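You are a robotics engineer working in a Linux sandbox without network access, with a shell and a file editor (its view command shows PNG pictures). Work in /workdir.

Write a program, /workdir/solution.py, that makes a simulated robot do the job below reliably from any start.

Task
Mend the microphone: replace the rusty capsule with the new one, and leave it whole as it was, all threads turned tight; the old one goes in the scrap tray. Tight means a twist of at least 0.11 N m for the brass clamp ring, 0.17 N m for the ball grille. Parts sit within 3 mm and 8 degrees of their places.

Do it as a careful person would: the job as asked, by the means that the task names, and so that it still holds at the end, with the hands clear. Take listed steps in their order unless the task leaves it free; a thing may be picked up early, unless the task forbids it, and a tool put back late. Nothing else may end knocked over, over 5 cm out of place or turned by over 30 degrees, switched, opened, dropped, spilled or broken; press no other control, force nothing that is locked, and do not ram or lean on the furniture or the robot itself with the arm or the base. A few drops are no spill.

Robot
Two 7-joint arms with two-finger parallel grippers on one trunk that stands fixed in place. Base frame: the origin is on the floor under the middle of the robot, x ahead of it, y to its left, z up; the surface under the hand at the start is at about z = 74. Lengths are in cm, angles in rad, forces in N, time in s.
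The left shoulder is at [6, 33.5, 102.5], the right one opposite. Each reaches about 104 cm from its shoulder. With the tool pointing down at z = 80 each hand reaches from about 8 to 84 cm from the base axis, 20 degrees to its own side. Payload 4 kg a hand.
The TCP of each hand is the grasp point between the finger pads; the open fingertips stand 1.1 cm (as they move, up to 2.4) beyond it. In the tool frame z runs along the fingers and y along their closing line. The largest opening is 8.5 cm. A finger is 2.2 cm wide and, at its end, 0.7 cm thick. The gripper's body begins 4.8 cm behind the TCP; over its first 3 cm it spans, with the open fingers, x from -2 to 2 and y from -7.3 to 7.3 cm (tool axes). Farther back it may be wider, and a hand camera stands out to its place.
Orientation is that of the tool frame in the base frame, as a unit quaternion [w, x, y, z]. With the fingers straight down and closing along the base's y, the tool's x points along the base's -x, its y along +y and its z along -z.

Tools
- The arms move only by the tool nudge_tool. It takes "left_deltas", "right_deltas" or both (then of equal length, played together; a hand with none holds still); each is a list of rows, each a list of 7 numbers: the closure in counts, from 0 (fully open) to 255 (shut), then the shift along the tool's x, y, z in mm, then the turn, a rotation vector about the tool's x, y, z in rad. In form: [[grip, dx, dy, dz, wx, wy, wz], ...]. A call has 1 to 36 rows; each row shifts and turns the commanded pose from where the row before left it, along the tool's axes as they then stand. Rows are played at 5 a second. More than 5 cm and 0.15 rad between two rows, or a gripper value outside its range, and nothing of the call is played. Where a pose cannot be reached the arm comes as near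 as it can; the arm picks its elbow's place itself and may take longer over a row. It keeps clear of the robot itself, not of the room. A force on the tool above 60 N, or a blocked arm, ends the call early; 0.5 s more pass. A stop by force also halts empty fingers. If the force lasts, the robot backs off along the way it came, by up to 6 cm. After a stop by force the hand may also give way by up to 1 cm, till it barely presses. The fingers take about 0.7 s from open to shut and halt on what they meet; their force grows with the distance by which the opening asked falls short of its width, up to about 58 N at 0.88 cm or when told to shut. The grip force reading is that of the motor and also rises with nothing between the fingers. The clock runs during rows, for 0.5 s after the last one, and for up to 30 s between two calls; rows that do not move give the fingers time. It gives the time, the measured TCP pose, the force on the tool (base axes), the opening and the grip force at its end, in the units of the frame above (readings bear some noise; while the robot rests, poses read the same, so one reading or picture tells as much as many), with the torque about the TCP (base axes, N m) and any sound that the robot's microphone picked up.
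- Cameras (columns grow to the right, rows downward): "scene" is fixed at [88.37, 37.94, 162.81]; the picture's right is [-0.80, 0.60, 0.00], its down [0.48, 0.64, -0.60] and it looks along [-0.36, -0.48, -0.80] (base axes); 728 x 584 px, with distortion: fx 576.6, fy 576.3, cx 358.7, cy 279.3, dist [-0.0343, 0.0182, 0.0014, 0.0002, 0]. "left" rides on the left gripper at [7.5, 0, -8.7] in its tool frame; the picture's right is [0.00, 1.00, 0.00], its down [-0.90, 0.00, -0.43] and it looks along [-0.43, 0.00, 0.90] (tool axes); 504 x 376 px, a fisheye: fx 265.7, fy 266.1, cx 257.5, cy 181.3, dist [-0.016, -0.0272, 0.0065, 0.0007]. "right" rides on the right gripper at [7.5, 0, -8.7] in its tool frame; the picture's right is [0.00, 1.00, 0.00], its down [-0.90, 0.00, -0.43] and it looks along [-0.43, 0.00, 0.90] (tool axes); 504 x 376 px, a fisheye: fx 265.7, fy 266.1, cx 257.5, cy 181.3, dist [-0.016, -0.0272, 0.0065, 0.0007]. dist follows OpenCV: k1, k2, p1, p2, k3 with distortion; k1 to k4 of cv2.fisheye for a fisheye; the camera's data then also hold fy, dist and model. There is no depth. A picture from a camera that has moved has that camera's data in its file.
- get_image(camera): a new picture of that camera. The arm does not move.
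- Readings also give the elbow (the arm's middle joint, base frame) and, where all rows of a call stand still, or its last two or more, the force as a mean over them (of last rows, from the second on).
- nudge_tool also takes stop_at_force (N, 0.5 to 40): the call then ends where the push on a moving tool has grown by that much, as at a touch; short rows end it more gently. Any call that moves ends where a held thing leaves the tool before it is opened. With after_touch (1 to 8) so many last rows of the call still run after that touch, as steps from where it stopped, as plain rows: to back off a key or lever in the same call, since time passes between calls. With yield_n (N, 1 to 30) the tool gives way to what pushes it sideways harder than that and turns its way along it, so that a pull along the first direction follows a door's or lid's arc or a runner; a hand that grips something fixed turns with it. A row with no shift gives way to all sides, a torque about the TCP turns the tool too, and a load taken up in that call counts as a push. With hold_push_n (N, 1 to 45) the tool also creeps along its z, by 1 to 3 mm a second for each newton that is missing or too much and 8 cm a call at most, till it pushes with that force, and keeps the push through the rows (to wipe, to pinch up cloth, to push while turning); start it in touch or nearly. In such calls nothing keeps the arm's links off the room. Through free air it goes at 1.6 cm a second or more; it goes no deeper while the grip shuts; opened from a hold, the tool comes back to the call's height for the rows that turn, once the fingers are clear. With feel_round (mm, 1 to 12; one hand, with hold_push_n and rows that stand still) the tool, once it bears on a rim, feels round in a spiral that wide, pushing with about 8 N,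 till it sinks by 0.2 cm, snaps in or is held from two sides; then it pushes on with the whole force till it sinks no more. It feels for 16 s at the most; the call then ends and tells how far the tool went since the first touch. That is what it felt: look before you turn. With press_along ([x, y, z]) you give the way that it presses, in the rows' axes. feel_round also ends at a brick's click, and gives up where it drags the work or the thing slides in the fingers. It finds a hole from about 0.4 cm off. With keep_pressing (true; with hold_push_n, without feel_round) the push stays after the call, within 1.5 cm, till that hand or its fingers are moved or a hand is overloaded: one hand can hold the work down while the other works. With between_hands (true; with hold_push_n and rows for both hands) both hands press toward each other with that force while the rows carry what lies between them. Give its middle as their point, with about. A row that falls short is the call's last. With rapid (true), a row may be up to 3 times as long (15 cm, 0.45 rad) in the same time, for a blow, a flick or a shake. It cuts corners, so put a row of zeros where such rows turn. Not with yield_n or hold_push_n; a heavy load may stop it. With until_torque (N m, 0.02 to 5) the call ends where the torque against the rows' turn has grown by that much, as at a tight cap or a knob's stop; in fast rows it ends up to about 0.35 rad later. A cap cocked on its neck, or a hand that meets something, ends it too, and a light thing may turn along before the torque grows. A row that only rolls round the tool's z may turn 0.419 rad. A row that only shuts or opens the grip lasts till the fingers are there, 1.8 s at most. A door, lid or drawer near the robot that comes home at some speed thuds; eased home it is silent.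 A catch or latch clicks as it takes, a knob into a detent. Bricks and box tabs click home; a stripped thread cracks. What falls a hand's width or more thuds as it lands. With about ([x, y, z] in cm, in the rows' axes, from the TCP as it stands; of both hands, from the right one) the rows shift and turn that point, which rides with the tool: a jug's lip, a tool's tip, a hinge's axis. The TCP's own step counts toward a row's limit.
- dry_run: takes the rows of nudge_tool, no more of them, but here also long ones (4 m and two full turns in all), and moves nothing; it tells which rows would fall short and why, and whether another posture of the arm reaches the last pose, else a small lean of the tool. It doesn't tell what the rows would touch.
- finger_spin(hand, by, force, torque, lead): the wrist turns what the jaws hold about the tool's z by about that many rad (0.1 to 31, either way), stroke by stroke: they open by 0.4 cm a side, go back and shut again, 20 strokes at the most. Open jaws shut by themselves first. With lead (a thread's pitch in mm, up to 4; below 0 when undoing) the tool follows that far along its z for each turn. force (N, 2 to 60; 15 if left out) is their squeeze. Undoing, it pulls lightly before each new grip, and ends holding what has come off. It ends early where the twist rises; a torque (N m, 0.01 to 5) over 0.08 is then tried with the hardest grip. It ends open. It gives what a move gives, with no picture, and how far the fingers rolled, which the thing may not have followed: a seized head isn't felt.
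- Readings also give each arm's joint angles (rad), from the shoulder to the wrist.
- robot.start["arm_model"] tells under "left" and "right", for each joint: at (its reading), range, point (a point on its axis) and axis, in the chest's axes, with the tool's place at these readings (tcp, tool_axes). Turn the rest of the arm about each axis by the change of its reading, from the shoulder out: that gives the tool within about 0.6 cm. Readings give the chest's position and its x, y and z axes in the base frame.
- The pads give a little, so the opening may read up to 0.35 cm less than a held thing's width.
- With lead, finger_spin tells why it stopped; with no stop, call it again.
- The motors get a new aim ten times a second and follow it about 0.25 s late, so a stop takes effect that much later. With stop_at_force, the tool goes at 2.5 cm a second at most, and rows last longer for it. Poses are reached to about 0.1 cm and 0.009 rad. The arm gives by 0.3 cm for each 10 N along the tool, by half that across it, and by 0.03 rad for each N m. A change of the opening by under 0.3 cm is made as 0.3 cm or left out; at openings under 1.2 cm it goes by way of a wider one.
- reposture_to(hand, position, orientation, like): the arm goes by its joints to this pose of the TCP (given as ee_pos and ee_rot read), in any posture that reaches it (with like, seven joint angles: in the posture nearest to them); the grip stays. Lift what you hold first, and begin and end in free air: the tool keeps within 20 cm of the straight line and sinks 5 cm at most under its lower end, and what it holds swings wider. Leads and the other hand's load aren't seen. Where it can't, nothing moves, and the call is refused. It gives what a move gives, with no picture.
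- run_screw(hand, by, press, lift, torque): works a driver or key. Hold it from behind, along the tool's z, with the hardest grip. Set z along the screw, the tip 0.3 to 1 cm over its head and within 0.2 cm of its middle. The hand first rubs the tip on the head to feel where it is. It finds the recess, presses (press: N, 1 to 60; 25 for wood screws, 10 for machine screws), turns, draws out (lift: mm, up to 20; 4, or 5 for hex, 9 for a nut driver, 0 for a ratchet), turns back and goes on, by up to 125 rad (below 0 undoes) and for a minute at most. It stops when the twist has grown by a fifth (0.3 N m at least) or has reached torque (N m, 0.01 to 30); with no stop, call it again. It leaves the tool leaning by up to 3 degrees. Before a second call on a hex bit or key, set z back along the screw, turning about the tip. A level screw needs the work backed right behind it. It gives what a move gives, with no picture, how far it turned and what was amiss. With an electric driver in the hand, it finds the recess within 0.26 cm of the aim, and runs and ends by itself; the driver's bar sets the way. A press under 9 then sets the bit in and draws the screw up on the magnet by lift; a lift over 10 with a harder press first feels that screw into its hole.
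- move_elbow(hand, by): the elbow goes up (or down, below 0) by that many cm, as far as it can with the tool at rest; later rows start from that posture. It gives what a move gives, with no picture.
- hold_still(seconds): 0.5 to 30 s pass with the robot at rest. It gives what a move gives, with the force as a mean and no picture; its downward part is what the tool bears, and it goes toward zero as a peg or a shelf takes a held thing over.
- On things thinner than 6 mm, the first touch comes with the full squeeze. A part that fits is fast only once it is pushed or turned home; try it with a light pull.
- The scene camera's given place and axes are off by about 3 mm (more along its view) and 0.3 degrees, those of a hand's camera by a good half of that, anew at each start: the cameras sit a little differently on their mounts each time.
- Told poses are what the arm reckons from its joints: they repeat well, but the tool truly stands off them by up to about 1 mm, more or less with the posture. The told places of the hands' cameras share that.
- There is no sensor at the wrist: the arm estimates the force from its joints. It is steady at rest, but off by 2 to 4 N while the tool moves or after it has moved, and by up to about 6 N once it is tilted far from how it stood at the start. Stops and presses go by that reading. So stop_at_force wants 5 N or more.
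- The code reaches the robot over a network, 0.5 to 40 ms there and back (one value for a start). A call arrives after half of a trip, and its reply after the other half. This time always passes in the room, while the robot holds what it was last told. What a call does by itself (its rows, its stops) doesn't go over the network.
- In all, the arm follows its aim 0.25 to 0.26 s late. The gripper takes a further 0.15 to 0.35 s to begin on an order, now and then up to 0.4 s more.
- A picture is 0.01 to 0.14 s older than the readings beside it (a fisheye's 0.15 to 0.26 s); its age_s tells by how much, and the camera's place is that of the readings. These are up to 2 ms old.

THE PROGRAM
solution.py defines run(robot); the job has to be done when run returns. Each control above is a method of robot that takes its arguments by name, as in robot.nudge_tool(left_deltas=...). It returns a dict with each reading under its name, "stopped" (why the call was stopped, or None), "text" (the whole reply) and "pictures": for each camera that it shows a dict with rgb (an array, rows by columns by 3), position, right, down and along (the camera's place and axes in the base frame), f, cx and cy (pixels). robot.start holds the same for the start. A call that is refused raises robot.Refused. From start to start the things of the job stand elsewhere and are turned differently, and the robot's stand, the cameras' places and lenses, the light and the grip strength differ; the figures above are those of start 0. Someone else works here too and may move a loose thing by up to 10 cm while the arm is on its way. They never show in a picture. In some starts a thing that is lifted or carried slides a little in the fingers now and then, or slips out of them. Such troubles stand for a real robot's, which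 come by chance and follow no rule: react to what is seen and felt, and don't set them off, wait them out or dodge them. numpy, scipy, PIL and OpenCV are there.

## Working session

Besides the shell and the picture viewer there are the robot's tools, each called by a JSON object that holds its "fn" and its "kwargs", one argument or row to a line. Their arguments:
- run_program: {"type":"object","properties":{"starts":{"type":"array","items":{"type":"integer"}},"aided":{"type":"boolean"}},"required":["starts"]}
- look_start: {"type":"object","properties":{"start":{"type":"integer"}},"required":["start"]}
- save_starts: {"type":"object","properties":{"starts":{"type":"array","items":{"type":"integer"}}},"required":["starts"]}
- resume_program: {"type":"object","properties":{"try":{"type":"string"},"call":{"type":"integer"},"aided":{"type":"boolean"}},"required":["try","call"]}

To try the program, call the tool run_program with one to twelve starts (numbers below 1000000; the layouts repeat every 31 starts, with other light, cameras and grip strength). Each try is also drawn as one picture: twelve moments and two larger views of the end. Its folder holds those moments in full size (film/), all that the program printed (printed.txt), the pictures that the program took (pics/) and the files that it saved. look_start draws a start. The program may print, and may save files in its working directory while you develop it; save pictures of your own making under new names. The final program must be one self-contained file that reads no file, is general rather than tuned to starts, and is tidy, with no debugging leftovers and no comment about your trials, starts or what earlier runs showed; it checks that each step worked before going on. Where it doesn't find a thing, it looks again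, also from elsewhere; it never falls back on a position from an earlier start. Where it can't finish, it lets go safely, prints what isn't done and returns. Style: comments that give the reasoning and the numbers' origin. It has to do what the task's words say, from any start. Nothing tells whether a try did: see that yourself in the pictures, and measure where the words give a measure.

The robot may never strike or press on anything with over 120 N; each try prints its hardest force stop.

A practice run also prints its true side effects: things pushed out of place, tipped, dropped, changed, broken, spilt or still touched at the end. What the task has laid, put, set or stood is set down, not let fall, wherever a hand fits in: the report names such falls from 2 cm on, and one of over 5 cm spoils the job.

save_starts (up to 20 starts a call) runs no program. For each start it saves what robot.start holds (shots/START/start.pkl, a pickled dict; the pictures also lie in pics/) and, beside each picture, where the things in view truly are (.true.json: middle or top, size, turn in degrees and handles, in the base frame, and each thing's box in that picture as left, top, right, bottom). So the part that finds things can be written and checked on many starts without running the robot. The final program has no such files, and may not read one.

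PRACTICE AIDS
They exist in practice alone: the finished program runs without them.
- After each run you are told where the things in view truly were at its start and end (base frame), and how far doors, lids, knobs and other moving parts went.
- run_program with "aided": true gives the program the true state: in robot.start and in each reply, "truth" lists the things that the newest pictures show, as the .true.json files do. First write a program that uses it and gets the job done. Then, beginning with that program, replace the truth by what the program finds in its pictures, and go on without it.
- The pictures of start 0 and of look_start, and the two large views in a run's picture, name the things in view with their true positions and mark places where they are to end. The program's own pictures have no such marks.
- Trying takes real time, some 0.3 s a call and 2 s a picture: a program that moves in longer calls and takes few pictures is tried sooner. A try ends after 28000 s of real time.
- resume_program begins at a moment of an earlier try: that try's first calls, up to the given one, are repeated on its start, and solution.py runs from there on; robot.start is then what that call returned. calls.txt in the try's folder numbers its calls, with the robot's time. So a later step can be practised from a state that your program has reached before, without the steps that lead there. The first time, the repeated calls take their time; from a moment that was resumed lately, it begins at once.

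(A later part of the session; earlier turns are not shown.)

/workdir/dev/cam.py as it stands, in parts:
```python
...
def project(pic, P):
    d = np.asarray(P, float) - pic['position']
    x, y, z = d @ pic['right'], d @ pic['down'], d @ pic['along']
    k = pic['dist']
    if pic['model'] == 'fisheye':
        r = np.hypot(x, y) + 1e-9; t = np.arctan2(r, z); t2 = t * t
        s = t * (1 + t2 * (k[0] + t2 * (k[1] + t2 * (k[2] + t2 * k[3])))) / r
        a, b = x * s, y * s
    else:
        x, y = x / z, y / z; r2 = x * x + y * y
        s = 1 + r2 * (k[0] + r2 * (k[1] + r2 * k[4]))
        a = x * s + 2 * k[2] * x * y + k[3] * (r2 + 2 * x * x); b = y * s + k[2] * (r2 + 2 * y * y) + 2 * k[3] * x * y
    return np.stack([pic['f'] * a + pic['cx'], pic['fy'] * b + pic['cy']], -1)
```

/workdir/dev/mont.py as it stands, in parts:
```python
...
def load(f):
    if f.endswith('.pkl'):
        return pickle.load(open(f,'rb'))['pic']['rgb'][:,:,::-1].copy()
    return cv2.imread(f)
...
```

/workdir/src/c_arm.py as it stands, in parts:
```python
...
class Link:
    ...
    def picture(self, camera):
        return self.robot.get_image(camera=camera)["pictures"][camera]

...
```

View /workdir/v/a.png

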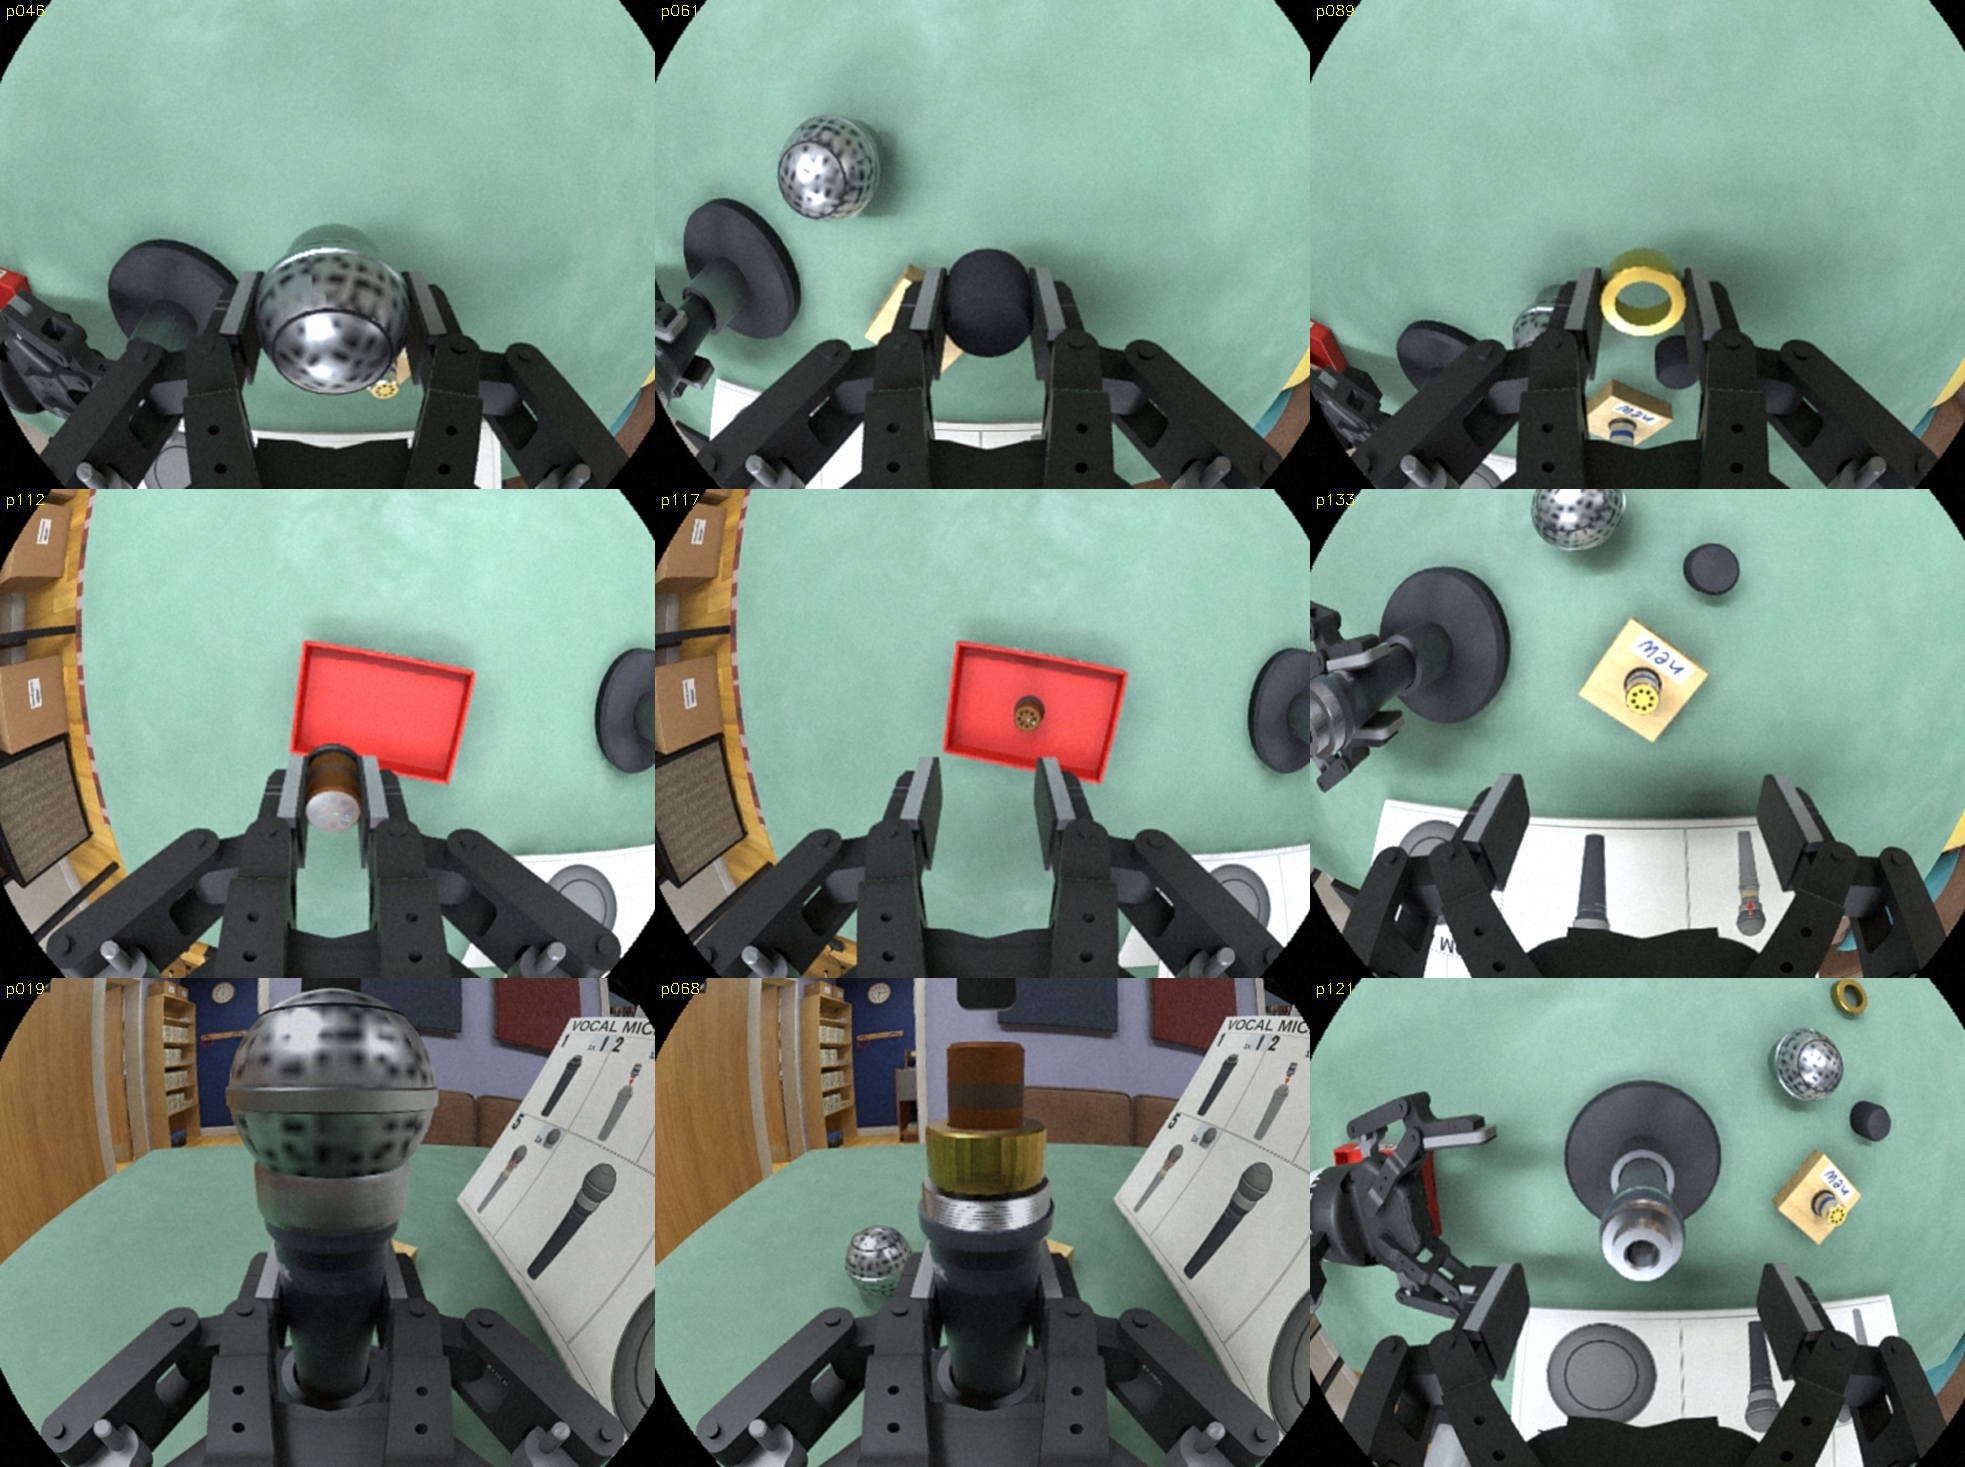

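```bash
cd /workdir && cp -r src src_v0 && cat > src/a_head.py <<'EOF'
"""Replace the capsule of a vocal microphone that stands in a service stand.

The handle sits loose in its stand, so the left hand holds it from the side while the right hand
works from above: grille, pop filter and clamp ring come off and are parked on the table, the rusty
capsule goes to the scrap tray, the new one is pushed home, and the parts go back in reverse order.
Lengths are in cm and in the base frame, angles in rad, forces in N, twists in N m.
"""
from collections import namedtuple

import cv2
import numpy as np
from scipy.spatial.transform import Rotation

TABLE = 74.0
UP = np.array([0.0, 0.0, 1.0])


def rot(vector):
    return Rotation.from_rotvec(vector).as_matrix()


def rotvec(matrix):
    return Rotation.from_matrix(matrix).as_rotvec()


def at(xy, z):
    return np.array([xy[0], xy[1], z], float)


def length(v):
    return float(np.linalg.norm(v))


def unit(v):
    return v / length(v)


# A shape is a list of point sets: first its body, of which the silhouette shows, then sharp circles
# on its top. Heights count from its foot. All sizes were measured in the hand cameras' pictures.
def round_shape(outline, circles=()):
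    a = np.linspace(0, 2 * np.pi, 48, endpoint=False)
    return [np.vstack([np.c_[r * np.cos(a), r * np.sin(a), 0 * a + h] for r, h in rings])
            for rings in [outline] + [[circle] for circle in circles]]


def box_shape(x, y, z):
    return [np.array([[i * x, j * y, k * z] for i in (-0.5, 0.5) for j in (-0.5, 0.5) for k in (0, 1)])]


# A part has its seat (the height of its foot on the microphone), the width at which it is gripped,
# and its hold, the height of the TCP over its foot. The fingertips reach 2.4 cm beyond the TCP, so
# these holds keep them 0.2 to 0.3 cm above what lies under the part, or above the capsule's flange.
Part = namedtuple("Part", "name shape colour seat width hold")
BALL = [(2.5 * np.cos(a), 3.25 + 2.5 * np.sin(a)) for a in np.radians([-45, -25, 25, 45, 65, 85])]
GRILLE = Part("ball grille", round_shape([(2.03, 0), (2.05, 1.3), (2.56, 3.0), (2.56, 3.5)] + BALL, [(1.75, 5.27)]),
              "steel", 86.8, 5.15, 3.3)
FILTER = Part("pop filter", round_shape([(1.6, 0), (1.6, 2.3), (1.4, 2.7)]), "black", 89.0, 3.17, 2.75)
RING = Part("clamp ring", round_shape([(1.55, 0), (1.55, 1.35)], [(1.03, 1.35)]), "brass", 87.6, 3.17, 2.6)
CAPSULE = round_shape([(0.58, 0), (1.17, 0.9), (1.17, 1.2), (0.98, 3.5), (0.9, 3.6)], [(0.91, 3.6)])
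OLD = Part("rusty capsule", CAPSULE, "rust", 87.5, 1.96, 3.85)
NEW = Part("new capsule", CAPSULE, "steel", 87.5, 1.96, 3.85)

NECK_Z = 86.2  # the bare top of the handle: two threaded steps and the capsule's socket
NECK = round_shape([(1.88, 0), (1.88, 0.6), (1.77, 1.35), (1.28, 2.2)], [(0.7, 2.2), (1.28, 2.2), (1.77, 1.35)])
STAND = round_shape([(6.0, 0), (6.0, 1.4), (5.8, 1.6)])  # its foot plate
BLOCK = box_shape(6.0, 6.0, 1.8)  # the wooden block that holds the new capsule
IN_BLOCK = TABLE + 0.9  # the foot of the capsule in it
TRAY = box_shape(13.0, 9.0, 2.5)
TRAY_FLOOR = TABLE + 0.4


EOF
cat > src/b_view.py <<'EOF'
# ---------------------------------------------------------------------------------------- seeing

CELL = 0.25  # side of a cell in the plans of the table
PLAN = np.stack(np.meshgrid(np.arange(30, 100, CELL), np.arange(-65, 55, CELL), indexing="ij"), -1)

# Where a shape was found, how it is turned, and what share of its lines lie on edges in the picture.
Fit = namedtuple("Fit", "place turn quality")


def disc(radius):
    n = int(radius / CELL)
    return (np.hypot(*np.mgrid[-n:n + 1, -n:n + 1]) <= radius / CELL).astype(np.float32)


def share(mask, outer, inner=0.0):
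    """For each cell of a plan, the share of the disc or annulus round it that the mask covers."""
    whole, hole = disc(outer), disc(inner) * (inner > 0)
    total = [cv2.filter2D(mask.astype(np.float32), -1, k, borderType=cv2.BORDER_CONSTANT)
             for k in (whole, hole)]
    return (total[0] - total[1]) / (whole.sum() - hole.sum())


def sample(image, pixels):
    pixels = pixels.astype(np.float32)
    return cv2.remap(image.astype(np.float32), pixels[..., 0], pixels[..., 1], cv2.INTER_LINEAR)


class View:
    """A picture with its camera. Things are told from the green table top by their colour."""

    def __init__(self, picture, shift=(0, 0, 0)):
        self.picture = picture
        self.eye = np.asarray(picture["position"], float) + shift
        self.axes = np.array([picture["right"], picture["down"], picture["along"]], float)
        rgb = cv2.GaussianBlur(picture["rgb"].astype(np.float32), (0, 0), 0.7)
        self.tones = np.sqrt(rgb)  # in which the grain is about as strong in dark as in light places
        # Ratios of the channels hold in shadow; the offset keeps the grain of black things small.
        log = np.log(rgb + 12)
        colour = np.dstack([log[..., 0] - log[..., 1], log[..., 1] - log[..., 2], log.mean(2)])
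        seen = self.plan(colour)[::4, ::4].reshape(-1, 3)
        green = seen[(seen[:, 0] < -0.12) & (seen[:, 1] > -0.05)]
        # Each picture has its own cast and exposure, so all colours count from the table's.
        table = np.median(green, 0) if len(green) > 50 else np.array([-0.3, 0.15, 4.9])
        redder, yellower, lighter = np.moveaxis(colour - table, 2, 0)
        self.table = (np.abs(redder) < 0.16) & (np.abs(yellower) < 0.14) & (lighter > -0.85)
        self.colours = {name: mask & ~self.table for name, mask in dict(
            black=(lighter < -0.45) & (redder < 0.55) & (yellower < 0.15),
            red=(redder > 0.7) & (yellower < 0.25),
            wood=(redder > 0.15) & (redder < 0.9) & (yellower > -0.03) & (lighter > -0.5),
            brass=yellower > 0.15,
            rust=(redder > 0.55) & (yellower > 0.1),
            steel=(redder < 0.55)).items()}

    def project(self, points):
        x, y, z = np.moveaxis((points - self.eye) @ self.axes.T, -1, 0)
        k = self.picture["dist"]
        if self.picture["model"] == "fisheye":
            r = np.hypot(x, y) + 1e-9
            t = np.arctan2(r, z)
            s = t * np.polyval([k[3], k[2], k[1], k[0], 1], t * t) / r
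            u, v, valid = x * s, y * s, t < 1.05  # beyond this angle the lens shows black
        else:
            valid = z > 1
            x, y = x / np.maximum(z, 1), y / np.maximum(z, 1)
            q = x * x + y * y
            s = np.polyval([k[4], k[1], k[0], 1], q)
            u = x * s + 2 * k[2] * x * y + k[3] * (q + 2 * x * x)
            v = y * s + k[2] * (q + 2 * y * y) + 2 * k[3] * x * y
        pixels = np.stack([self.picture["f"] * u + self.picture["cx"],
                           self.picture["fy"] * v + self.picture["cy"]], -1)
        return np.where(valid[..., None], pixels, -1e4)

    def plan(self, image, z=TABLE):
        """The image as it would look from straight above, if all it shows lay at height z."""
        return sample(image, self.project(np.dstack([PLAN, np.full(PLAN.shape[:2], z)])))

    def contour(self, points, count):
        """Evenly spaced points on the silhouette of a convex body, with pixels and outward normals."""
        rays = points - self.eye
        along = unit(rays.mean(0))
        across = unit(np.cross(self.axes[1], along))
        flat = np.c_[rays @ across, rays @ np.cross(along, across)] / (rays @ along)[:, None]
        hull = cv2.convexHull((1000 * flat).astype(np.float32), returnPoints=False).ravel()
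        hull = np.r_[hull, hull[0]]
        way = np.r_[0, np.cumsum(np.linalg.norm(np.diff(flat[hull], axis=0), axis=1))]
        stops = (np.arange(count) + 0.5) / count * way[-1]
        rim, ahead, behind = (np.stack([np.interp((stops + d * way[-1]) % way[-1], way, c)
                                        for c in points[hull].T], -1) for d in (0, 0.004, -0.004))
        pixels = self.project(rim)
        normals = (self.project(ahead) - self.project(behind))[:, ::-1] * [1, -1]
        normals /= np.linalg.norm(normals, axis=1, keepdims=True) + 1e-9
        return rim, pixels, normals * np.sign(np.sum(normals * (pixels - pixels.mean(0))))

    def edges(self, pixels, normals, span, outer):
        """The edges within span pixels along each normal: offsets, and a weight (0 to 1) for each.

        On a silhouette (outer) an edge counts in full only where the table begins.
        """
        steps = np.arange(-span - 4, span + 4.1, 0.5)
        line = pixels[:, None] + steps[None, :, None] * normals[:, None]
        tones, table = sample(self.tones, line), sample(self.table, line)

        def shifted(values, by):
            return values[:, 8 + by:len(steps) - 8 + by]

        before, slope, after = (np.linalg.norm(shifted(tones, i + 1) - shifted(tones, i - 1), axis=2)
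                                for i in (-1, 0, 1))
        peak = (slope > before) & (slope >= after)
        offsets = steps[8:-8] + 0.25 * peak * (after - before) / (2 * slope - before - after + 1e-9)
        begins = np.mean([shifted(table, i) - shifted(table, -i) for i in (3, 5, 7)], 0)
        # The grain makes slopes of up to 0.25; a clear edge has 0.8 or more.
        weights = peak * np.clip((slope - 0.25) / 0.55, 0, 1)
        return offsets, weights * np.where(outer[:, None], 0.4 + 0.6 * (begins > 0.4), 1)

    def fit(self, shape, place, turn=np.eye(3), reach=0.8, spin=False):
        """Slide a shape sideways, and spin it about the vertical if asked, till its lines lie on edges."""
        place = np.array(place, float)
        scale = self.picture["f"] / length(place + turn @ shape[0].mean(0) - self.eye)  # pixels a cm
        for window in (reach * scale, reach * scale / 2, 2, 2, 1.5):
            lines = [self.contour(points @ turn.T + place, 36 if i else 72) for i, points in enumerate(shape)]
            rim, pixels, normals = (np.vstack(values) for values in zip(*lines))
            if pixels.min() < -1e3:
                return Fit(place, turn, 0.0)
            moves = [[1, 0, 0], [0, 1, 0]] + [np.cross(UP, rim - place)] * spin
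            slopes = np.stack([np.sum((self.project(rim + 0.01 * np.array(move)) - pixels) * normals, 1) / 0.01
                               for move in moves], 1)
            offsets, weights = self.edges(pixels, normals, np.ceil(window) + 1, np.arange(len(rim)) < 72)
            step = np.zeros(len(moves))
            if window > 2:
                # All edges vote on the shift first, so that a texture or a neighbour can't mislead.
                grid = np.linspace(-window, window, 2 * int(min(window, 15)) + 1) / scale
                shifts = np.stack(np.meshgrid(grid, grid), -1).reshape(-1, 2)
                votes = cv2.GaussianBlur(weights.astype(np.float32), (0, 1), 1.5)
                columns = 2 * (slopes[:, :2] @ shifts.T + np.ceil(window) + 1)
                rows = np.broadcast_to(np.arange(len(rim))[:, None], columns.shape)
                step[:2] = shifts[sample(votes, np.dstack([columns, rows])).sum(0).argmax()]
            for width in (3.0 if spin else 1.5, 1.2, 0.8):
                near = weights / (1 + ((offsets - (slopes @ step)[:, None]) / width) ** 2) ** 2
                offset, weight = offsets[np.arange(len(rim)), near.argmax(1)], near.max(1)
                normal = slopes.T @ (weight[:, None] * slopes) + 0.1 * scale ** 2 * np.eye(len(moves))
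                step += np.linalg.solve(normal, slopes.T @ (weight * (offset - slopes @ step)))
            place += at(step, 0)
            turn = rot(step[2] * UP) @ turn if spin else turn
        return Fit(place, turn, float((weights * (np.abs(offsets - (slopes @ step)[:, None]) < 1.2)).max(1).mean()))

    def covers(self, mask, points):
        """The share of a body's silhouette that the mask covers."""
        _, pixels, _ = self.contour(points, 24)
        inner = pixels.mean(0) + np.sqrt([0.05, 0.2, 0.35, 0.5, 0.65, 0.8])[:, None, None] * (pixels - pixels.mean(0))
        return float(sample(mask, inner).mean())

    def spots(self, colour, radius, z, count=3):
        """The likeliest middles of patches of that colour and size, with table round them."""
        score = share(self.plan(self.colours[colour], z), radius)
        score *= share(self.plan(self.table, z), 1.5 * radius + 1.7, 1.5 * radius + 0.7)
        found = []
        while len(found) < count and score.max() > 0.12:
            found.append(PLAN[np.unravel_index(score.argmax(), score.shape)])
            score[np.linalg.norm(PLAN - found[-1], axis=2) < 2 * radius + 1] = 0
        return found

    def find(self, shape, colour, radius, yaws=None, least=0.55):
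        """The best fit of a shape that stands on the table, or None."""
        fits = [self.fit(shape, at(xy, TABLE), rot(yaw * UP), reach=1.5, spin=yaws is not None)
                for xy in self.spots(colour, radius, TABLE + shape[0][:, 2].mean()) for yaw in yaws or [0]]
        fits = [fit for fit in fits if fit.quality > least
                and self.covers(self.colours[colour], shape[0] @ fit.turn.T + fit.place) > 0.3]
        return max(fits, key=lambda fit: fit.quality, default=None)

    def find_stand(self):
        return self.find(STAND, "black", 5.0, least=0.45)

    def find_tray(self):
        return self.find(TRAY, "red", 5.0, [i * np.pi / 9 for i in range(9)], least=0.45)

    def find_block(self):
        return self.find(BLOCK, "wood", 3.0, [i * np.pi / 8 for i in range(4)])

    def find_part(self, part):
        return self.find(part.shape, part.colour, part.width / 2)


EOF
cat > dev/t1.py <<'EOF'
import pickle,json,time,sys
exec(open('src/a_head.py').read()+open('src/b_view.py').read())
for s in range(31):
    d=pickle.load(open(f'shots/{s}/start.pkl','rb'))
    T={}
    for c in ['scene','left','right']:
        for t in json.load(open(f'shots/{s}/pics/000_{c}.true.json'))['things']:
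            if 'centre' in t: T[t['name']]=t
    line=f'{s:2d}'
    for c in ['scene','right','left']:
        t0=time.time()
        v=View(d['pictures'][c])
        def e(x,n):
            if x is None: return '    none '
            return f"{np.linalg.norm(x.place[:2]-T[n]['centre'][:2]):5.1f}q{100*x.quality:2.0f} " if n in T else '      ?  '
        line+=f" | {c[0]} {e(v.find_stand(),'ball grille')}{e(v.find_block(),'new capsule')}{e(v.find_tray(),'scrap tray')}"
    print(line, f'{time.time()-t0:.2f}')
EOF
cat > dev/t2.py <<'EOF'
import pickle,json,time,sys,glob
exec(open('src/a_head.py').read()+open('src/b_view.py').read())
N={'ball grille':'G','black pop filter':'F','brass clamp ring':'R','rusty capsule':'O','new capsule':'N','service stand':'S','capsule block':'B','scrap tray':'T','microphone handle':'H'}
for f in sys.argv[1:]:
    d=pickle.load(open(f,'rb'))
    if d['pic']['position'][2]<92 and abs(d['pic']['along'][2])<.6: continue
    T={N[t['name']]:np.array(t['centre']) for t in d['truth'] if 'centre' in t and t['name'] in N}
    v=View(d['pic']); line=f[-12:-4]+' '+d['where'][-22:].rjust(22)
    for k,x in (('S',v.find_stand()),('B',v.find_block()),('T',v.find_tray()),('G',v.find_part(GRILLE)),('F',v.find_part(FILTER)),('R',v.find_part(RING))):
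        on=k in T and T[k][2]<78
        if x is None: line+=f' {k}:'+('miss    ' if on else '-       ')
        else:
            e=length(x.place[:2]-T[k][:2]) if on else 99
            line+=f' {k}:{e:4.1f}q{100*x.quality:2.0f} ' if e<2 else f' {k}:FALSE{100*x.quality:2.0f}{np.round(x.place[:2])}'
    # head
    for k,sh,z in (('G',GRILLE.shape,GRILLE.seat),('F',FILTER.shape,FILTER.seat),('O',CAPSULE,OLD.seat),('N',CAPSULE,OLD.seat),('H',NECK,NECK_Z)):
        if k in T and T[k][2]>80 and length(T[k][:2]-T.get('H',T[k])[:2])<1:
            if length(d['now']['right_ee_pos'][:2]-T[k][:2])<2:
                fs=[v.fit(sh,at(T[k][:2]+o,z),reach=1.0) for o in ([.5,.5],[-.6,.2],[0,-.7])]
                line+=f' head {k} '+' '.join(f'{np.round(x.place[:2]-T[k][:2],2)}q{100*x.quality:2.0f}' for x in fs)
            break
    print(line)
EOF
python3 dev/t1.py; python3 dev/t2.py runs/019_start0/p*.pkl
```

```text
 0 | s   0.1q89   0.2q95   0.2q49  | r   0.2q79   0.1q98   0.2q53  | l   0.5q72   0.5q95     none  0.33
 1 | s   1.7q87   1.9q86       ?   | r   0.3q73   0.5q93       ?   | l   0.7q74   0.7q87       ?   0.50
 2 | s   0.1q91   0.2q98       ?   | r   0.5q71   0.5q99       ?   | l   0.4q72     none       ?   0.53
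 3 | s   0.4q67   0.3q100   0.4q57  | r   0.1q79   0.0q97   0.3q59  | l   0.2q83   0.2q85   0.1q52  0.62
 4 | s   0.4q80   0.4q99     none  | r   0.1q84   0.2q91   1.1q66  | l   0.1q79   0.1q93     none  0.52
 5 | s   0.7q71   0.7q88       ?   | r   0.4q89   0.3q89       ?   | l   0.1q74   0.1q74       ?   0.72
 6 | s   0.4q91   0.3q84   0.7q70  | r   0.2q70   0.1q87   1.2q51  | l   0.2q66   0.3q84   1.0q45  0.76
 7 | s   0.5q86   0.5q94   0.5q69  | r   0.6q63   0.7q94   1.4q66  | l   0.1q59   0.1q92     none  0.63
 8 | s   0.5q74   0.4q95   0.7q63  | r   0.3q88   0.2q94   0.6q80  | l   0.1q85   0.2q94   0.2q54  0.53
 9 | s   0.1q87   0.3q81       ?   | r   0.1q74   0.1q94     none  | l   0.2q55   0.2q71       ?   0.88
10 | s   0.2q90   0.2q90   0.4q54  | r   0.1q89   0.2q94   0.1q74  | l   0.2q79   0.3q97   0.1q53  0.52
11 | s   0.2q91   0.2q93   0.2q48  | r   0.2q83   0.3q97   0.3q74  | l   0.5q66   0.5q78     none  0.41
12 | s   0.9q70   0.9q92   1.0q50  | r   0.2q76   0.1q93   0.4q60  | l   0.4q64   0.4q84   1.0q57  0.43
13 | s   0.2q66   0.3q90   0.3q48  | r   0.1q74   0.1q96   1.0q53  | l   0.4q69   0.6q92  51.4q51  0.66
14 | s   0.9q90   0.9q99       ?   | r   0.2q89   0.2q72       ?   | l   0.2q82   0.4q90     none  0.41
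15 | s   0.1q81   0.1q93     none  | r   0.4q78   0.4q97   0.9q48  | l   0.1q69   0.1q60   0.1q62  0.50
16 | s   0.2q60   0.4q89   0.1q54  | r   0.2q81   0.1q93   0.8q50  | l   0.5q79   0.6q91   1.2q61  0.53
17 | s   0.5q90   0.7q91     none  | r   0.1q88   0.2q96       ?   | l   0.2q90     none       ?   0.53
18 | s   0.5q80   0.5q91       ?   | r   0.5q89   0.4q94       ?   | l   0.2q78   0.2q83     none  0.42
19 | s   0.7q92   0.7q78     none  | r   0.2q86   0.1q100       ?   | l   0.3q61   0.1q92       ?   0.58
20 | s   0.4q89   0.3q100     none  | r   0.2q90   0.2q100   0.6q50  | l   0.3q73   0.3q84   1.1q60  0.66
21 | s   1.3q85   1.4q88   1.2q54  | r   0.1q78   0.2q95   0.5q95  | l   0.0q73   0.1q93   0.1q52  0.46
22 | s   0.4q90   0.4q92       ?   | r   0.1q78   0.1q96       ?   | l   0.3q78   0.2q93       ?   0.49
23 | s   0.5q92   0.5q92       ?   | r   0.2q86   0.2q88     none  | l   0.1q80   0.2q80       ?   0.62
24 | s   0.2q78   0.3q81       ?   | r   0.4q70   0.5q96       ?   | l   0.3q71   0.2q81       ?   0.64
25 | s   0.3q74   0.3q90   0.2q54  | r   0.3q78   0.3q87   0.5q64  | l   0.4q75   0.4q80   0.3q46  0.44
26 | s   0.1q91   0.2q89   0.1q67  | r   0.1q75   0.2q92   1.0q67  | l   0.2q61   0.6q90   1.0q57  0.44
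27 | s   0.6q88   0.6q96   0.5q52  | r   0.1q69   0.1q98   0.7q57  | l   0.6q87   0.7q99     none  0.59
28 | s   0.8q86   0.8q77   0.8q49  | r   0.1q87   0.1q97     none  | l   0.2q77   0.2q82   0.9q53  0.43
29 | s   0.6q91   0.8q93   0.5q75  | r   0.2q73   0.3q98   0.8q53  | l   0.2q77   0.2q80   0.3q55  0.52
30 | s   0.5q84   0.5q90       ?   | r   0.2q80   0.3q94       ?   | l   0.3q86   0.3q92       ?   0.62
rt0/p004   survey/overview/look S: 0.4q86  B: 0.4q95  T: 0.6q54  G:-        F:-        R:-       
rt0/p006         calibrate/look S: 0.3q71  B: 0.3q98  T: 0.5q52  G:-        F:-        R:-        head G [-0.03  0.17]q57 [0.02 0.26]q53 [-0.03  0.16]q56
rt0/p008         calibrate/look S: 0.3q75  B: 0.4q90  T: 0.5q60  G:-        F:-        R:-        head G [-0.26  0.07]q60 [-0.26  0.07]q60 [-0.26  0.07]q59
rt0/p010       take_handle/look S: 0.2q78  B: 0.3q92  T:miss     G:-        F:-        R:-        head G [-0.17 -0.02]q57 [-0.18 -0.02]q56 [-0.17 -0.02]q57
rt0/p015       take_handle/look S: 0.2q68  B: 0.3q92  T:miss     G:-        F:-        R:-        head G [-0.17  0.01]q57 [-0.18  0.01]q55 [-0.17  0.01]q57
rt0/p018    unscrew:grille/look S: 0.3q70  B: 0.2q99  T:miss     G:-        F:-        R:-        head G [-0.13  0.15]q55 [-0.12  0.14]q53 [-0.13  0.15]q55
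rt0/p021    unscrew:grille/look S: 0.2q65  B: 0.1q90  T:miss     G:-        F:-        R:-        head G [-0.15  0.12]q54 [-0.15  0.11]q57 [-0.15  0.09]q56
rt0/p046       park:grille/look S: 0.6q54  B:miss     T:miss     G:-        F:-        R:-       
rt0/p052   take_off:filter/look S: 0.4q67  B: 0.3q99  T:miss     G: 0.3q62  F:-        R:-        head F [-0.08  0.3 ]q56 [-0.08  0.3 ]q57 [-0.08  0.3 ]q57
rt0/p055   take_off:filter/look S: 0.2q68  B: 0.1q90  T:miss     G:miss     F:-        R:-        head F [-0.06  0.11]q72 [-0.06  0.11]q72 [-0.06  0.11]q72
rt0/p061       park:filter/look S: 0.6q83  B:miss     T:miss     G:miss     F:-        R:-       
rt0/p067      unscrew:ring/look S: 0.4q71  B: 0.3q98  T:miss     G: 0.3q63  F: 0.2q99  R:-        head O [-0.18  0.24]q61 [-0.18  0.24]q61 [-0.18  0.24]q61
rt0/p070      unscrew:ring/look S: 0.2q70  B: 0.2q91  T:miss     G:miss     F: 0.3q100  R:-        head O [-0.1  0. ]q51 [-0.1   0.01]q52 [-0.1   0.01]q52
rt0/p089         park:ring/look S: 1.0q48  B: 0.6q67  T:miss     G:miss     F: 0.5q71  R:-       
rt0/p095      pull_capsule/look S: 0.4q68  B: 0.3q98  T:miss     G: 0.3q64  F: 0.3q99  R: 0.2q96  head O [-0.07  0.33]q72 [-0.07  0.34]q71 [-0.07  0.34]q72
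rt0/p098      pull_capsule/look S: 0.2q68  B: 0.2q91  T:miss     G:miss     F: 0.2q99  R:miss     head O [-0.08 -0.01]q62 [-0.08 -0.01]q63 [-0.08 -0.04]q63
rt0/p112             scrap/look S: 0.1q58  B:miss     T: 0.3q48  G:miss     F:-        R:miss    
rt0/p117             scrap/look S: 0.3q59  B:miss     T: 0.5q58  G:miss     F:-        R:miss    
rt0/p121       take_handle/look S: 0.3q77  B: 0.3q98  T:miss     G:miss     F: 0.2q100  R: 0.1q92  head H [-0.14  0.24]q72 [-0.14  0.24]q73 [-0.14  0.24]q72
rt0/p126       take_handle/look S: 0.3q68  B: 0.3q98  T:miss     G: 0.2q66  F: 0.2q99  R: 0.1q91  head H [-0.26  0.2 ]q70 [-0.26  0.2 ]q70 [-0.26  0.2 ]q69
rt0/p128       take_handle/look S: 0.3q68  B: 0.3q98  T:miss     G: 0.2q64  F: 0.2q100  R: 0.1q91  head H [-0.26  0.18]q69 [-0.26  0.18]q69 [-0.26  0.18]q68
rt0/p130       take_handle/look S: 0.3q70  B: 0.3q98  T:miss     G: 0.2q64  F: 0.2q100  R: 0.2q93  head H [-0.26  0.19]q70 [-0.26  0.2 ]q71 [-0.26  0.2 ]q70
rt0/p133     fetch:capsule/look S: 0.4q80  B: 0.4q84  T:miss     G:miss     F: 0.4q100  R:miss    
```

```bash
cd /workdir && python3 - <<'EOF'
import json,collections
S=collections.defaultdict(set)
for s in range(31):
    for c in ['scene','left','right']:
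        for t in json.load(open(f'shots/{s}/pics/000_{c}.true.json'))['things']:
            S[t['name']].add(json.dumps({k:v for k,v in t.items() if k in('size','kind','top_size','what')}))
for k,v in S.items(): print(k,v)
import pickle
for t in pickle.load(open('runs/019_start0/p121.pkl','rb'))['truth']: print(t)
EOF
cat > dev/ov.py <<'EOF'
import pickle,sys
exec(open('src/a_head.py').read()+open('src/b_view.py').read())
def V(f): return View(pickle.load(open(f,'rb'))['pic'])
def over(v,shape,fit,s=5,pad=12,size=None):
    P=[v.contour(p@fit.turn.T+fit.place,60)[1] for p in shape]
    A=np.vstack(P); c=(A.min(0)+A.max(0))/2; h=size or int((A.max(0)-A.min(0)).max()/2+pad)
    s=480/(2*h)
    M=np.array([[s,0,240-s*c[0]],[0,s,240-s*c[1]]])
    im=cv2.warpAffine(v.picture['rgb'][:,:,::-1].copy(),M,(480,480),flags=cv2.INTER_CUBIC)
    for p in A: cv2.circle(im,tuple(np.round(M@[*p,1]).astype(int).tolist()),1,(255,0,255),-1)
    cv2.putText(im,f'{fit.quality:.2f}',(5,20),0,.6,(0,255,255),2)
    return im
def save(ims,cols=4):
    while len(ims)%cols: ims.append(np.zeros_like(ims[0]))
    cv2.imwrite('v/a.png',np.vstack([np.hstack(ims[i:i+cols]) for i in range(0,len(ims),cols)]))
EOF
python3 - <<'EOF'
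import os; os.chdir('/workdir')
exec(open('dev/ov.py').read())
R='runs/019_start0/p%03d.pkl'
ims=[]
for n in (117,4):
    v=V(R%n); ims.append(over(v,TRAY,v.find_tray()))
for n in (18,21):
    v=V(R%n); ims.append(over(v,GRILLE.shape,v.fit(GRILLE.shape,[58.9,-3.9,86.8])))
for n in (61,121):
    v=V(R%n); ims.append(over(v,GRILLE.shape,v.fit(GRILLE.shape,[67,-15.6,74])))
v=V(R%121); ims.append(over(v,NECK,v.fit(NECK,[58.9,-3.9,NECK_Z])))
v=V(R%133); ims.append(over(v,CAPSULE,v.fit(CAPSULE,[55.9,-19.2,IN_BLOCK])))
save(ims)
EOF
```

```text
new capsule {'{"size": [2.4, 2.4, 3.6]}'}
ball grille {'{"size": [5.1, 5.1, 5.7]}'}
scrap tray {'{"size": [12.0, 8.0]}', '{"size": [13.0, 9.0, 2.5]}'}
microphone leaflet {'{"size": [42.0, 19.3, 26.5]}'}
microphone handle {'{"size": [3.8, 3.8, 12.8]}'}
service stand {'{"size": [12.0, 12.0, 5.6]}'}
capsule block {'{"size": [6.0, 6.0, 1.8]}'}
{'name': 'black pop filter', 'centre': [63.2, -23.4, 75.4], 'size': [3.2, 3.2, 2.7], 'yaw': 92.0, 'tilt': 0, 'foot_top_z': [74.0, 76.7]}
{'name': 'new capsule', 'centre': [55.9, -19.2, 76.7], 'size': [2.4, 2.4, 3.6], 'yaw': 54.0, 'tilt': 0, 'foot_top_z': [74.9, 78.5]}
{'name': 'brass clamp ring', 'centre': [73.8, -20.8, 74.7], 'size': [3.1, 3.1, 1.4], 'yaw': 74.0, 'tilt': 0, 'foot_top_z': [74.0, 75.4]}
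{'name': 'ball grille', 'centre': [67.0, -15.7, 76.9], 'size': [5.1, 5.1, 5.7], 'yaw': -31.0, 'tilt': 0, 'foot_top_z': [74.0, 79.7]}
{'name': 'rusty capsule', 'centre': [57.4, 21.9, 76.2], 'size': [2.4, 2.4, 3.6], 'yaw': 92.0, 'tilt': 0, 'foot_top_z': [74.4, 78.0]}
{'name': 'scrap tray', 'top': [57.4, 21.7, 74.4], 'size': [12.0, 8.0], 'yaw': 82.0}
{'name': 'microphone handle', 'centre': [59.0, -4.0, 82.0], 'size': [3.8, 3.8, 12.8], 'yaw': 91.0, 'tilt': 0, 'foot_top_z': [75.6, 88.4]}
{'name': 'service stand', 'centre': [59.0, -4.0, 76.8], 'size': [12.0, 12.0, 5.6], 'yaw': 90.0, 'tilt': 0, 'foot_top_z': [74.0, 79.6]}
{'name': 'scrap tray', 'centre': [57.4, 21.7, 75.2], 'size': [13.0, 9.0, 2.5], 'yaw': 82.0, 'tilt': 0, 'foot_top_z': [74.0, 76.5]}
{'name': 'capsule block', 'centre': [55.9, -19.2, 74.9], 'size': [6.0, 6.0, 1.8], 'yaw': 54.0, 'tilt': 0, 'foot_top_z': [74.0, 75.8]}
{'name': 'microphone leaflet', 'centre': [33.9, -12.4, 87.3], 'size': [42.0, 19.3, 26.5], 'yaw': 89.0, 'tilt': 0, 'foot_top_z': [74.0, 100.5]}
```

View /workdir/v/a.png

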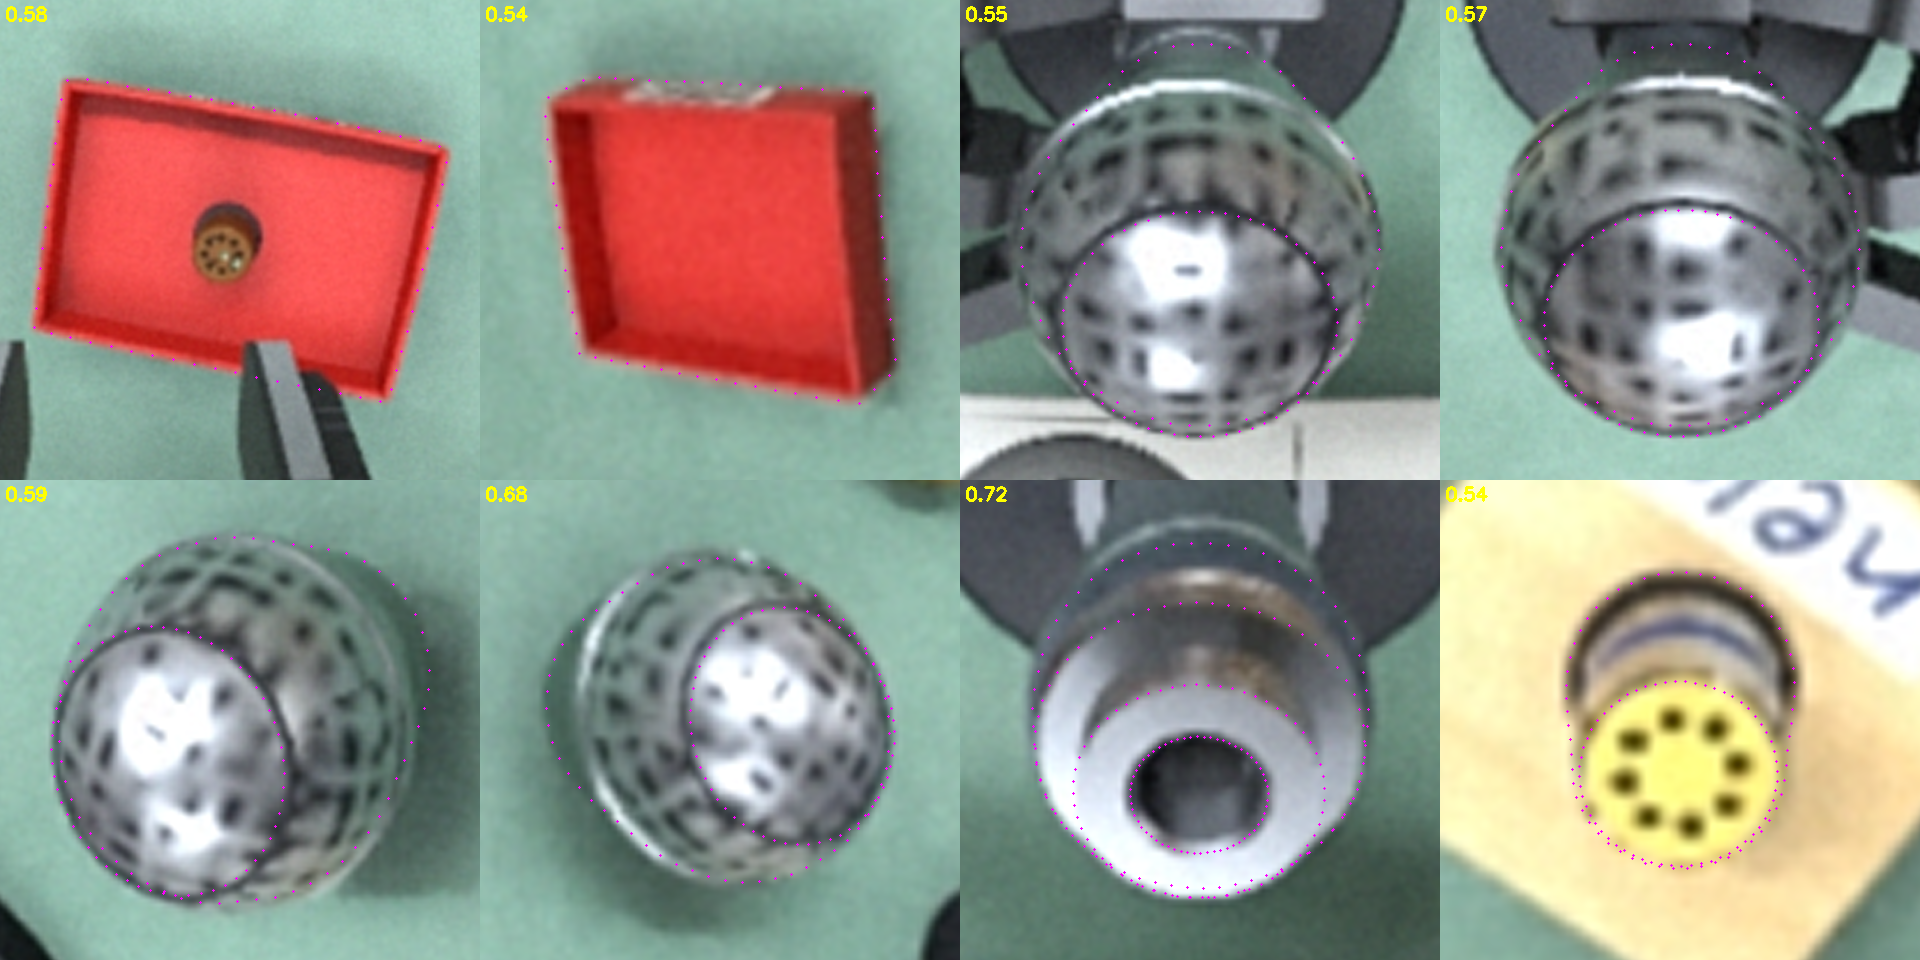

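```bash
cd /workdir && python3 - <<'EOF'
s=open('src/b_view.py').read()
s=s.replace("""            steel=(redder < 0.55)).items()}
""","""            steel=redder < 0.55).items()}
        # Bare metal mirrors the table in places; closing the mask fills those in.
        self.colours["steel"] = cv2.morphologyEx(self.colours["steel"].astype(np.uint8), cv2.MORPH_CLOSE,
                                                 disc(1.25).astype(np.uint8))
""")
open('src/b_view.py','w').write(s)
exec(open('dev/ov.py').read())
R='runs/019_start0/p%03d.pkl'
for dims in ((13,9,2.5),(12.7,8.7,2.5),(13.3,9.3,2.5),(12.6,8.6,2.5),(12.6,9,2.5),(13,8.6,2.5)):
    TRAY=box_shape(*dims); print(dims,[round(V(R%n).find_tray().quality,2) if V(R%n).find_tray() else None for n in (4,6,8,112,117)])
EOF
python3 dev/t2.py runs/019_start0/p*.pkl | cut -c1-110
```

```text
(13, 9, 2.5) [0.54, 0.52, 0.6, 0.48, 0.58]
(12.7, 8.7, 2.5) [0.78, 0.79, 0.74, 0.55, 0.59]
(13.3, 9.3, 2.5) [None, 0.48, 0.46, None, None]
(12.6, 8.6, 2.5) [0.79, 0.82, 0.64, 0.54, 0.53]
(12.6, 9, 2.5) [0.67, 0.66, 0.7, 0.5, 0.6]
(13, 8.6, 2.5) [0.66, 0.72, 0.56, 0.51, 0.51]
rt0/p004   survey/overview/look S: 0.4q86  B: 0.4q95  T: 0.6q54  G:-        F:-        R:-       
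rt0/p006         calibrate/look S: 0.3q71  B: 0.3q98  T: 0.5q52  G:-        F:-        R:-        head G [-0.0
rt0/p008         calibrate/look S: 0.3q75  B: 0.4q90  T: 0.5q60  G:-        F:-        R:-        head G [-0.2
rt0/p010       take_handle/look S: 0.2q78  B: 0.3q92  T:miss     G:-        F:-        R:-        head G [-0.1
rt0/p015       take_handle/look S: 0.2q68  B: 0.3q92  T:miss     G:-        F:-        R:-        head G [-0.1
rt0/p018    unscrew:grille/look S: 0.3q70  B: 0.2q99  T:miss     G:-        F:-        R:-        head G [-0.1
rt0/p021    unscrew:grille/look S: 0.2q65  B: 0.1q90  T:miss     G:-        F:-        R:-        head G [-0.1
rt0/p046       park:grille/look S: 0.6q54  B:miss     T:miss     G:-        F:-        R:-       
rt0/p052   take_off:filter/look S: 0.4q67  B: 0.3q99  T:miss     G: 0.3q62  F:-        R:-        head F [-0.0
rt0/p055   take_off:filter/look S: 0.2q68  B: 0.1q90  T:miss     G:miss     F:-        R:-        head F [-0.0
rt0/p061       park:filter/look S: 0.6q83  B:miss     T:miss     G:miss     F:-        R:-       
rt0/p067      unscrew:ring/look S: 0.4q71  B: 0.3q98  T:miss     G: 0.3q63  F: 0.2q99  R:-        head O [-0.1
rt0/p070      unscrew:ring/look S: 0.2q70  B: 0.2q91  T:miss     G:miss     F: 0.3q100  R:-        head O [-0.
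rt0/p089         park:ring/look S: 1.0q48  B: 0.6q67  T:miss     G:miss     F: 0.5q71  R:-       
rt0/p095      pull_capsule/look S: 0.4q68  B: 0.3q98  T:miss     G: 0.3q64  F: 0.3q99  R: 0.2q96  head O [-0.0
rt0/p098      pull_capsule/look S: 0.2q68  B: 0.2q91  T:miss     G:miss     F: 0.2q99  R:miss     head O [-0.0
rt0/p112             scrap/look S: 0.1q58  B:miss     T: 0.3q48  G:miss     F:-        R:miss    
rt0/p117             scrap/look S: 0.3q59  B:miss     T: 0.5q58  G:miss     F:-        R:miss    
rt0/p121       take_handle/look S: 0.3q77  B: 0.3q98  T:miss     G:miss     F: 0.2q100  R: 0.1q92  head H [-0.
rt0/p126       take_handle/look S: 0.3q68  B: 0.3q98  T:miss     G: 0.2q66  F: 0.2q99  R: 0.1q91  head H [-0.2
rt0/p128       take_handle/look S: 0.3q68  B: 0.3q98  T:miss     G: 0.2q64  F: 0.2q100  R: 0.1q91  head H [-0.
rt0/p130       take_handle/look S: 0.3q70  B: 0.3q98  T:miss     G: 0.2q64  F: 0.2q100  R: 0.2q93  head H [-0.
rt0/p133     fetch:capsule/look S: 0.4q80  B: 0.4q84  T:miss     G:miss     F: 0.4q100  R:miss    
```

```bash
cd /workdir && sed -i 's/TRAY = box_shape(13.0, 9.0, 2.5)/TRAY = box_shape(12.7, 8.7, 2.5)/' src/a_head.py && python3 - <<'EOF'
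exec(open('dev/ov.py').read())
R='runs/019_start0/p%03d.pkl'
for n in (52,61,121,126,133,70):
    v=V(R%n)
    for xy in v.spots('steel',2.57,77):
        f=v.fit(GRILLE.shape,at(xy,TABLE),reach=1.5); print(n,xy,np.round(f.place,2),round(f.quality,2),round(v.covers(v.colours['steel'],GRILLE.shape[0]+f.place),2))
ims=[]
for n in (61,121):
    v=V(R%n); ims+= [v.picture['rgb'][:,:,::-1].copy(), np.dstack([v.colours['steel']*255,v.colours['black']*255,v.colours['brass']*255]).astype(np.uint8)]
save(ims,2)
EOF
```

```text
52 [ 56.25 -18.  ] [ 55.79 -17.38  74.  ] 0.4 0.96
52 [ 66.75 -16.25] [ 67.14 -15.44  74.  ] 0.62 0.64
52 [44.5  27.75] [45.55 25.9  74.  ] 0.42 1.0
61 [ 66.75 -14.75] [ 67.14 -15.27  74.  ] 0.58 0.72
61 [ 58.75 -21.5 ] [ 58.97 -23.32  74.  ] 0.37 1.0
61 [56.   1.5] [54.28  3.07 74.  ] 0.22 0.76
121 [ 56.25 -18.  ] [ 55.85 -17.66  74.  ] 0.34 0.99
121 [52.25 -3.25] [52.42 -3.76 74.  ] 0.39 1.0
121 [ 67.   -15.75] [ 66.93 -15.5   74.  ] 0.68 0.65
126 [ 56.25 -18.  ] [ 56.2  -17.41  74.  ] 0.37 0.98
126 [ 67.   -15.75] [ 66.94 -15.49  74.  ] 0.66 0.66
126 [51.5 -4. ] [51.99 -3.78 74.  ] 0.38 1.0
133 [ 56. -19.] [ 57.01 -17.43  74.  ] 0.22 0.83
133 [60.   -8.25] [60.64 -9.53 74.  ] 0.13 0.7
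133 [ 45.5 -30. ] [ 44.67 -30.7   74.  ] 0.28 0.99
70 [ 55.25 -18.75] [ 55.51 -18.76  74.  ] 0.43 1.0
70 [73.25 10.25] [72.85 10.06 74.  ] 0.21 0.95
70 [ 74.  -18.5] [ 74.92 -18.77  74.  ] 0.24 1.0
```

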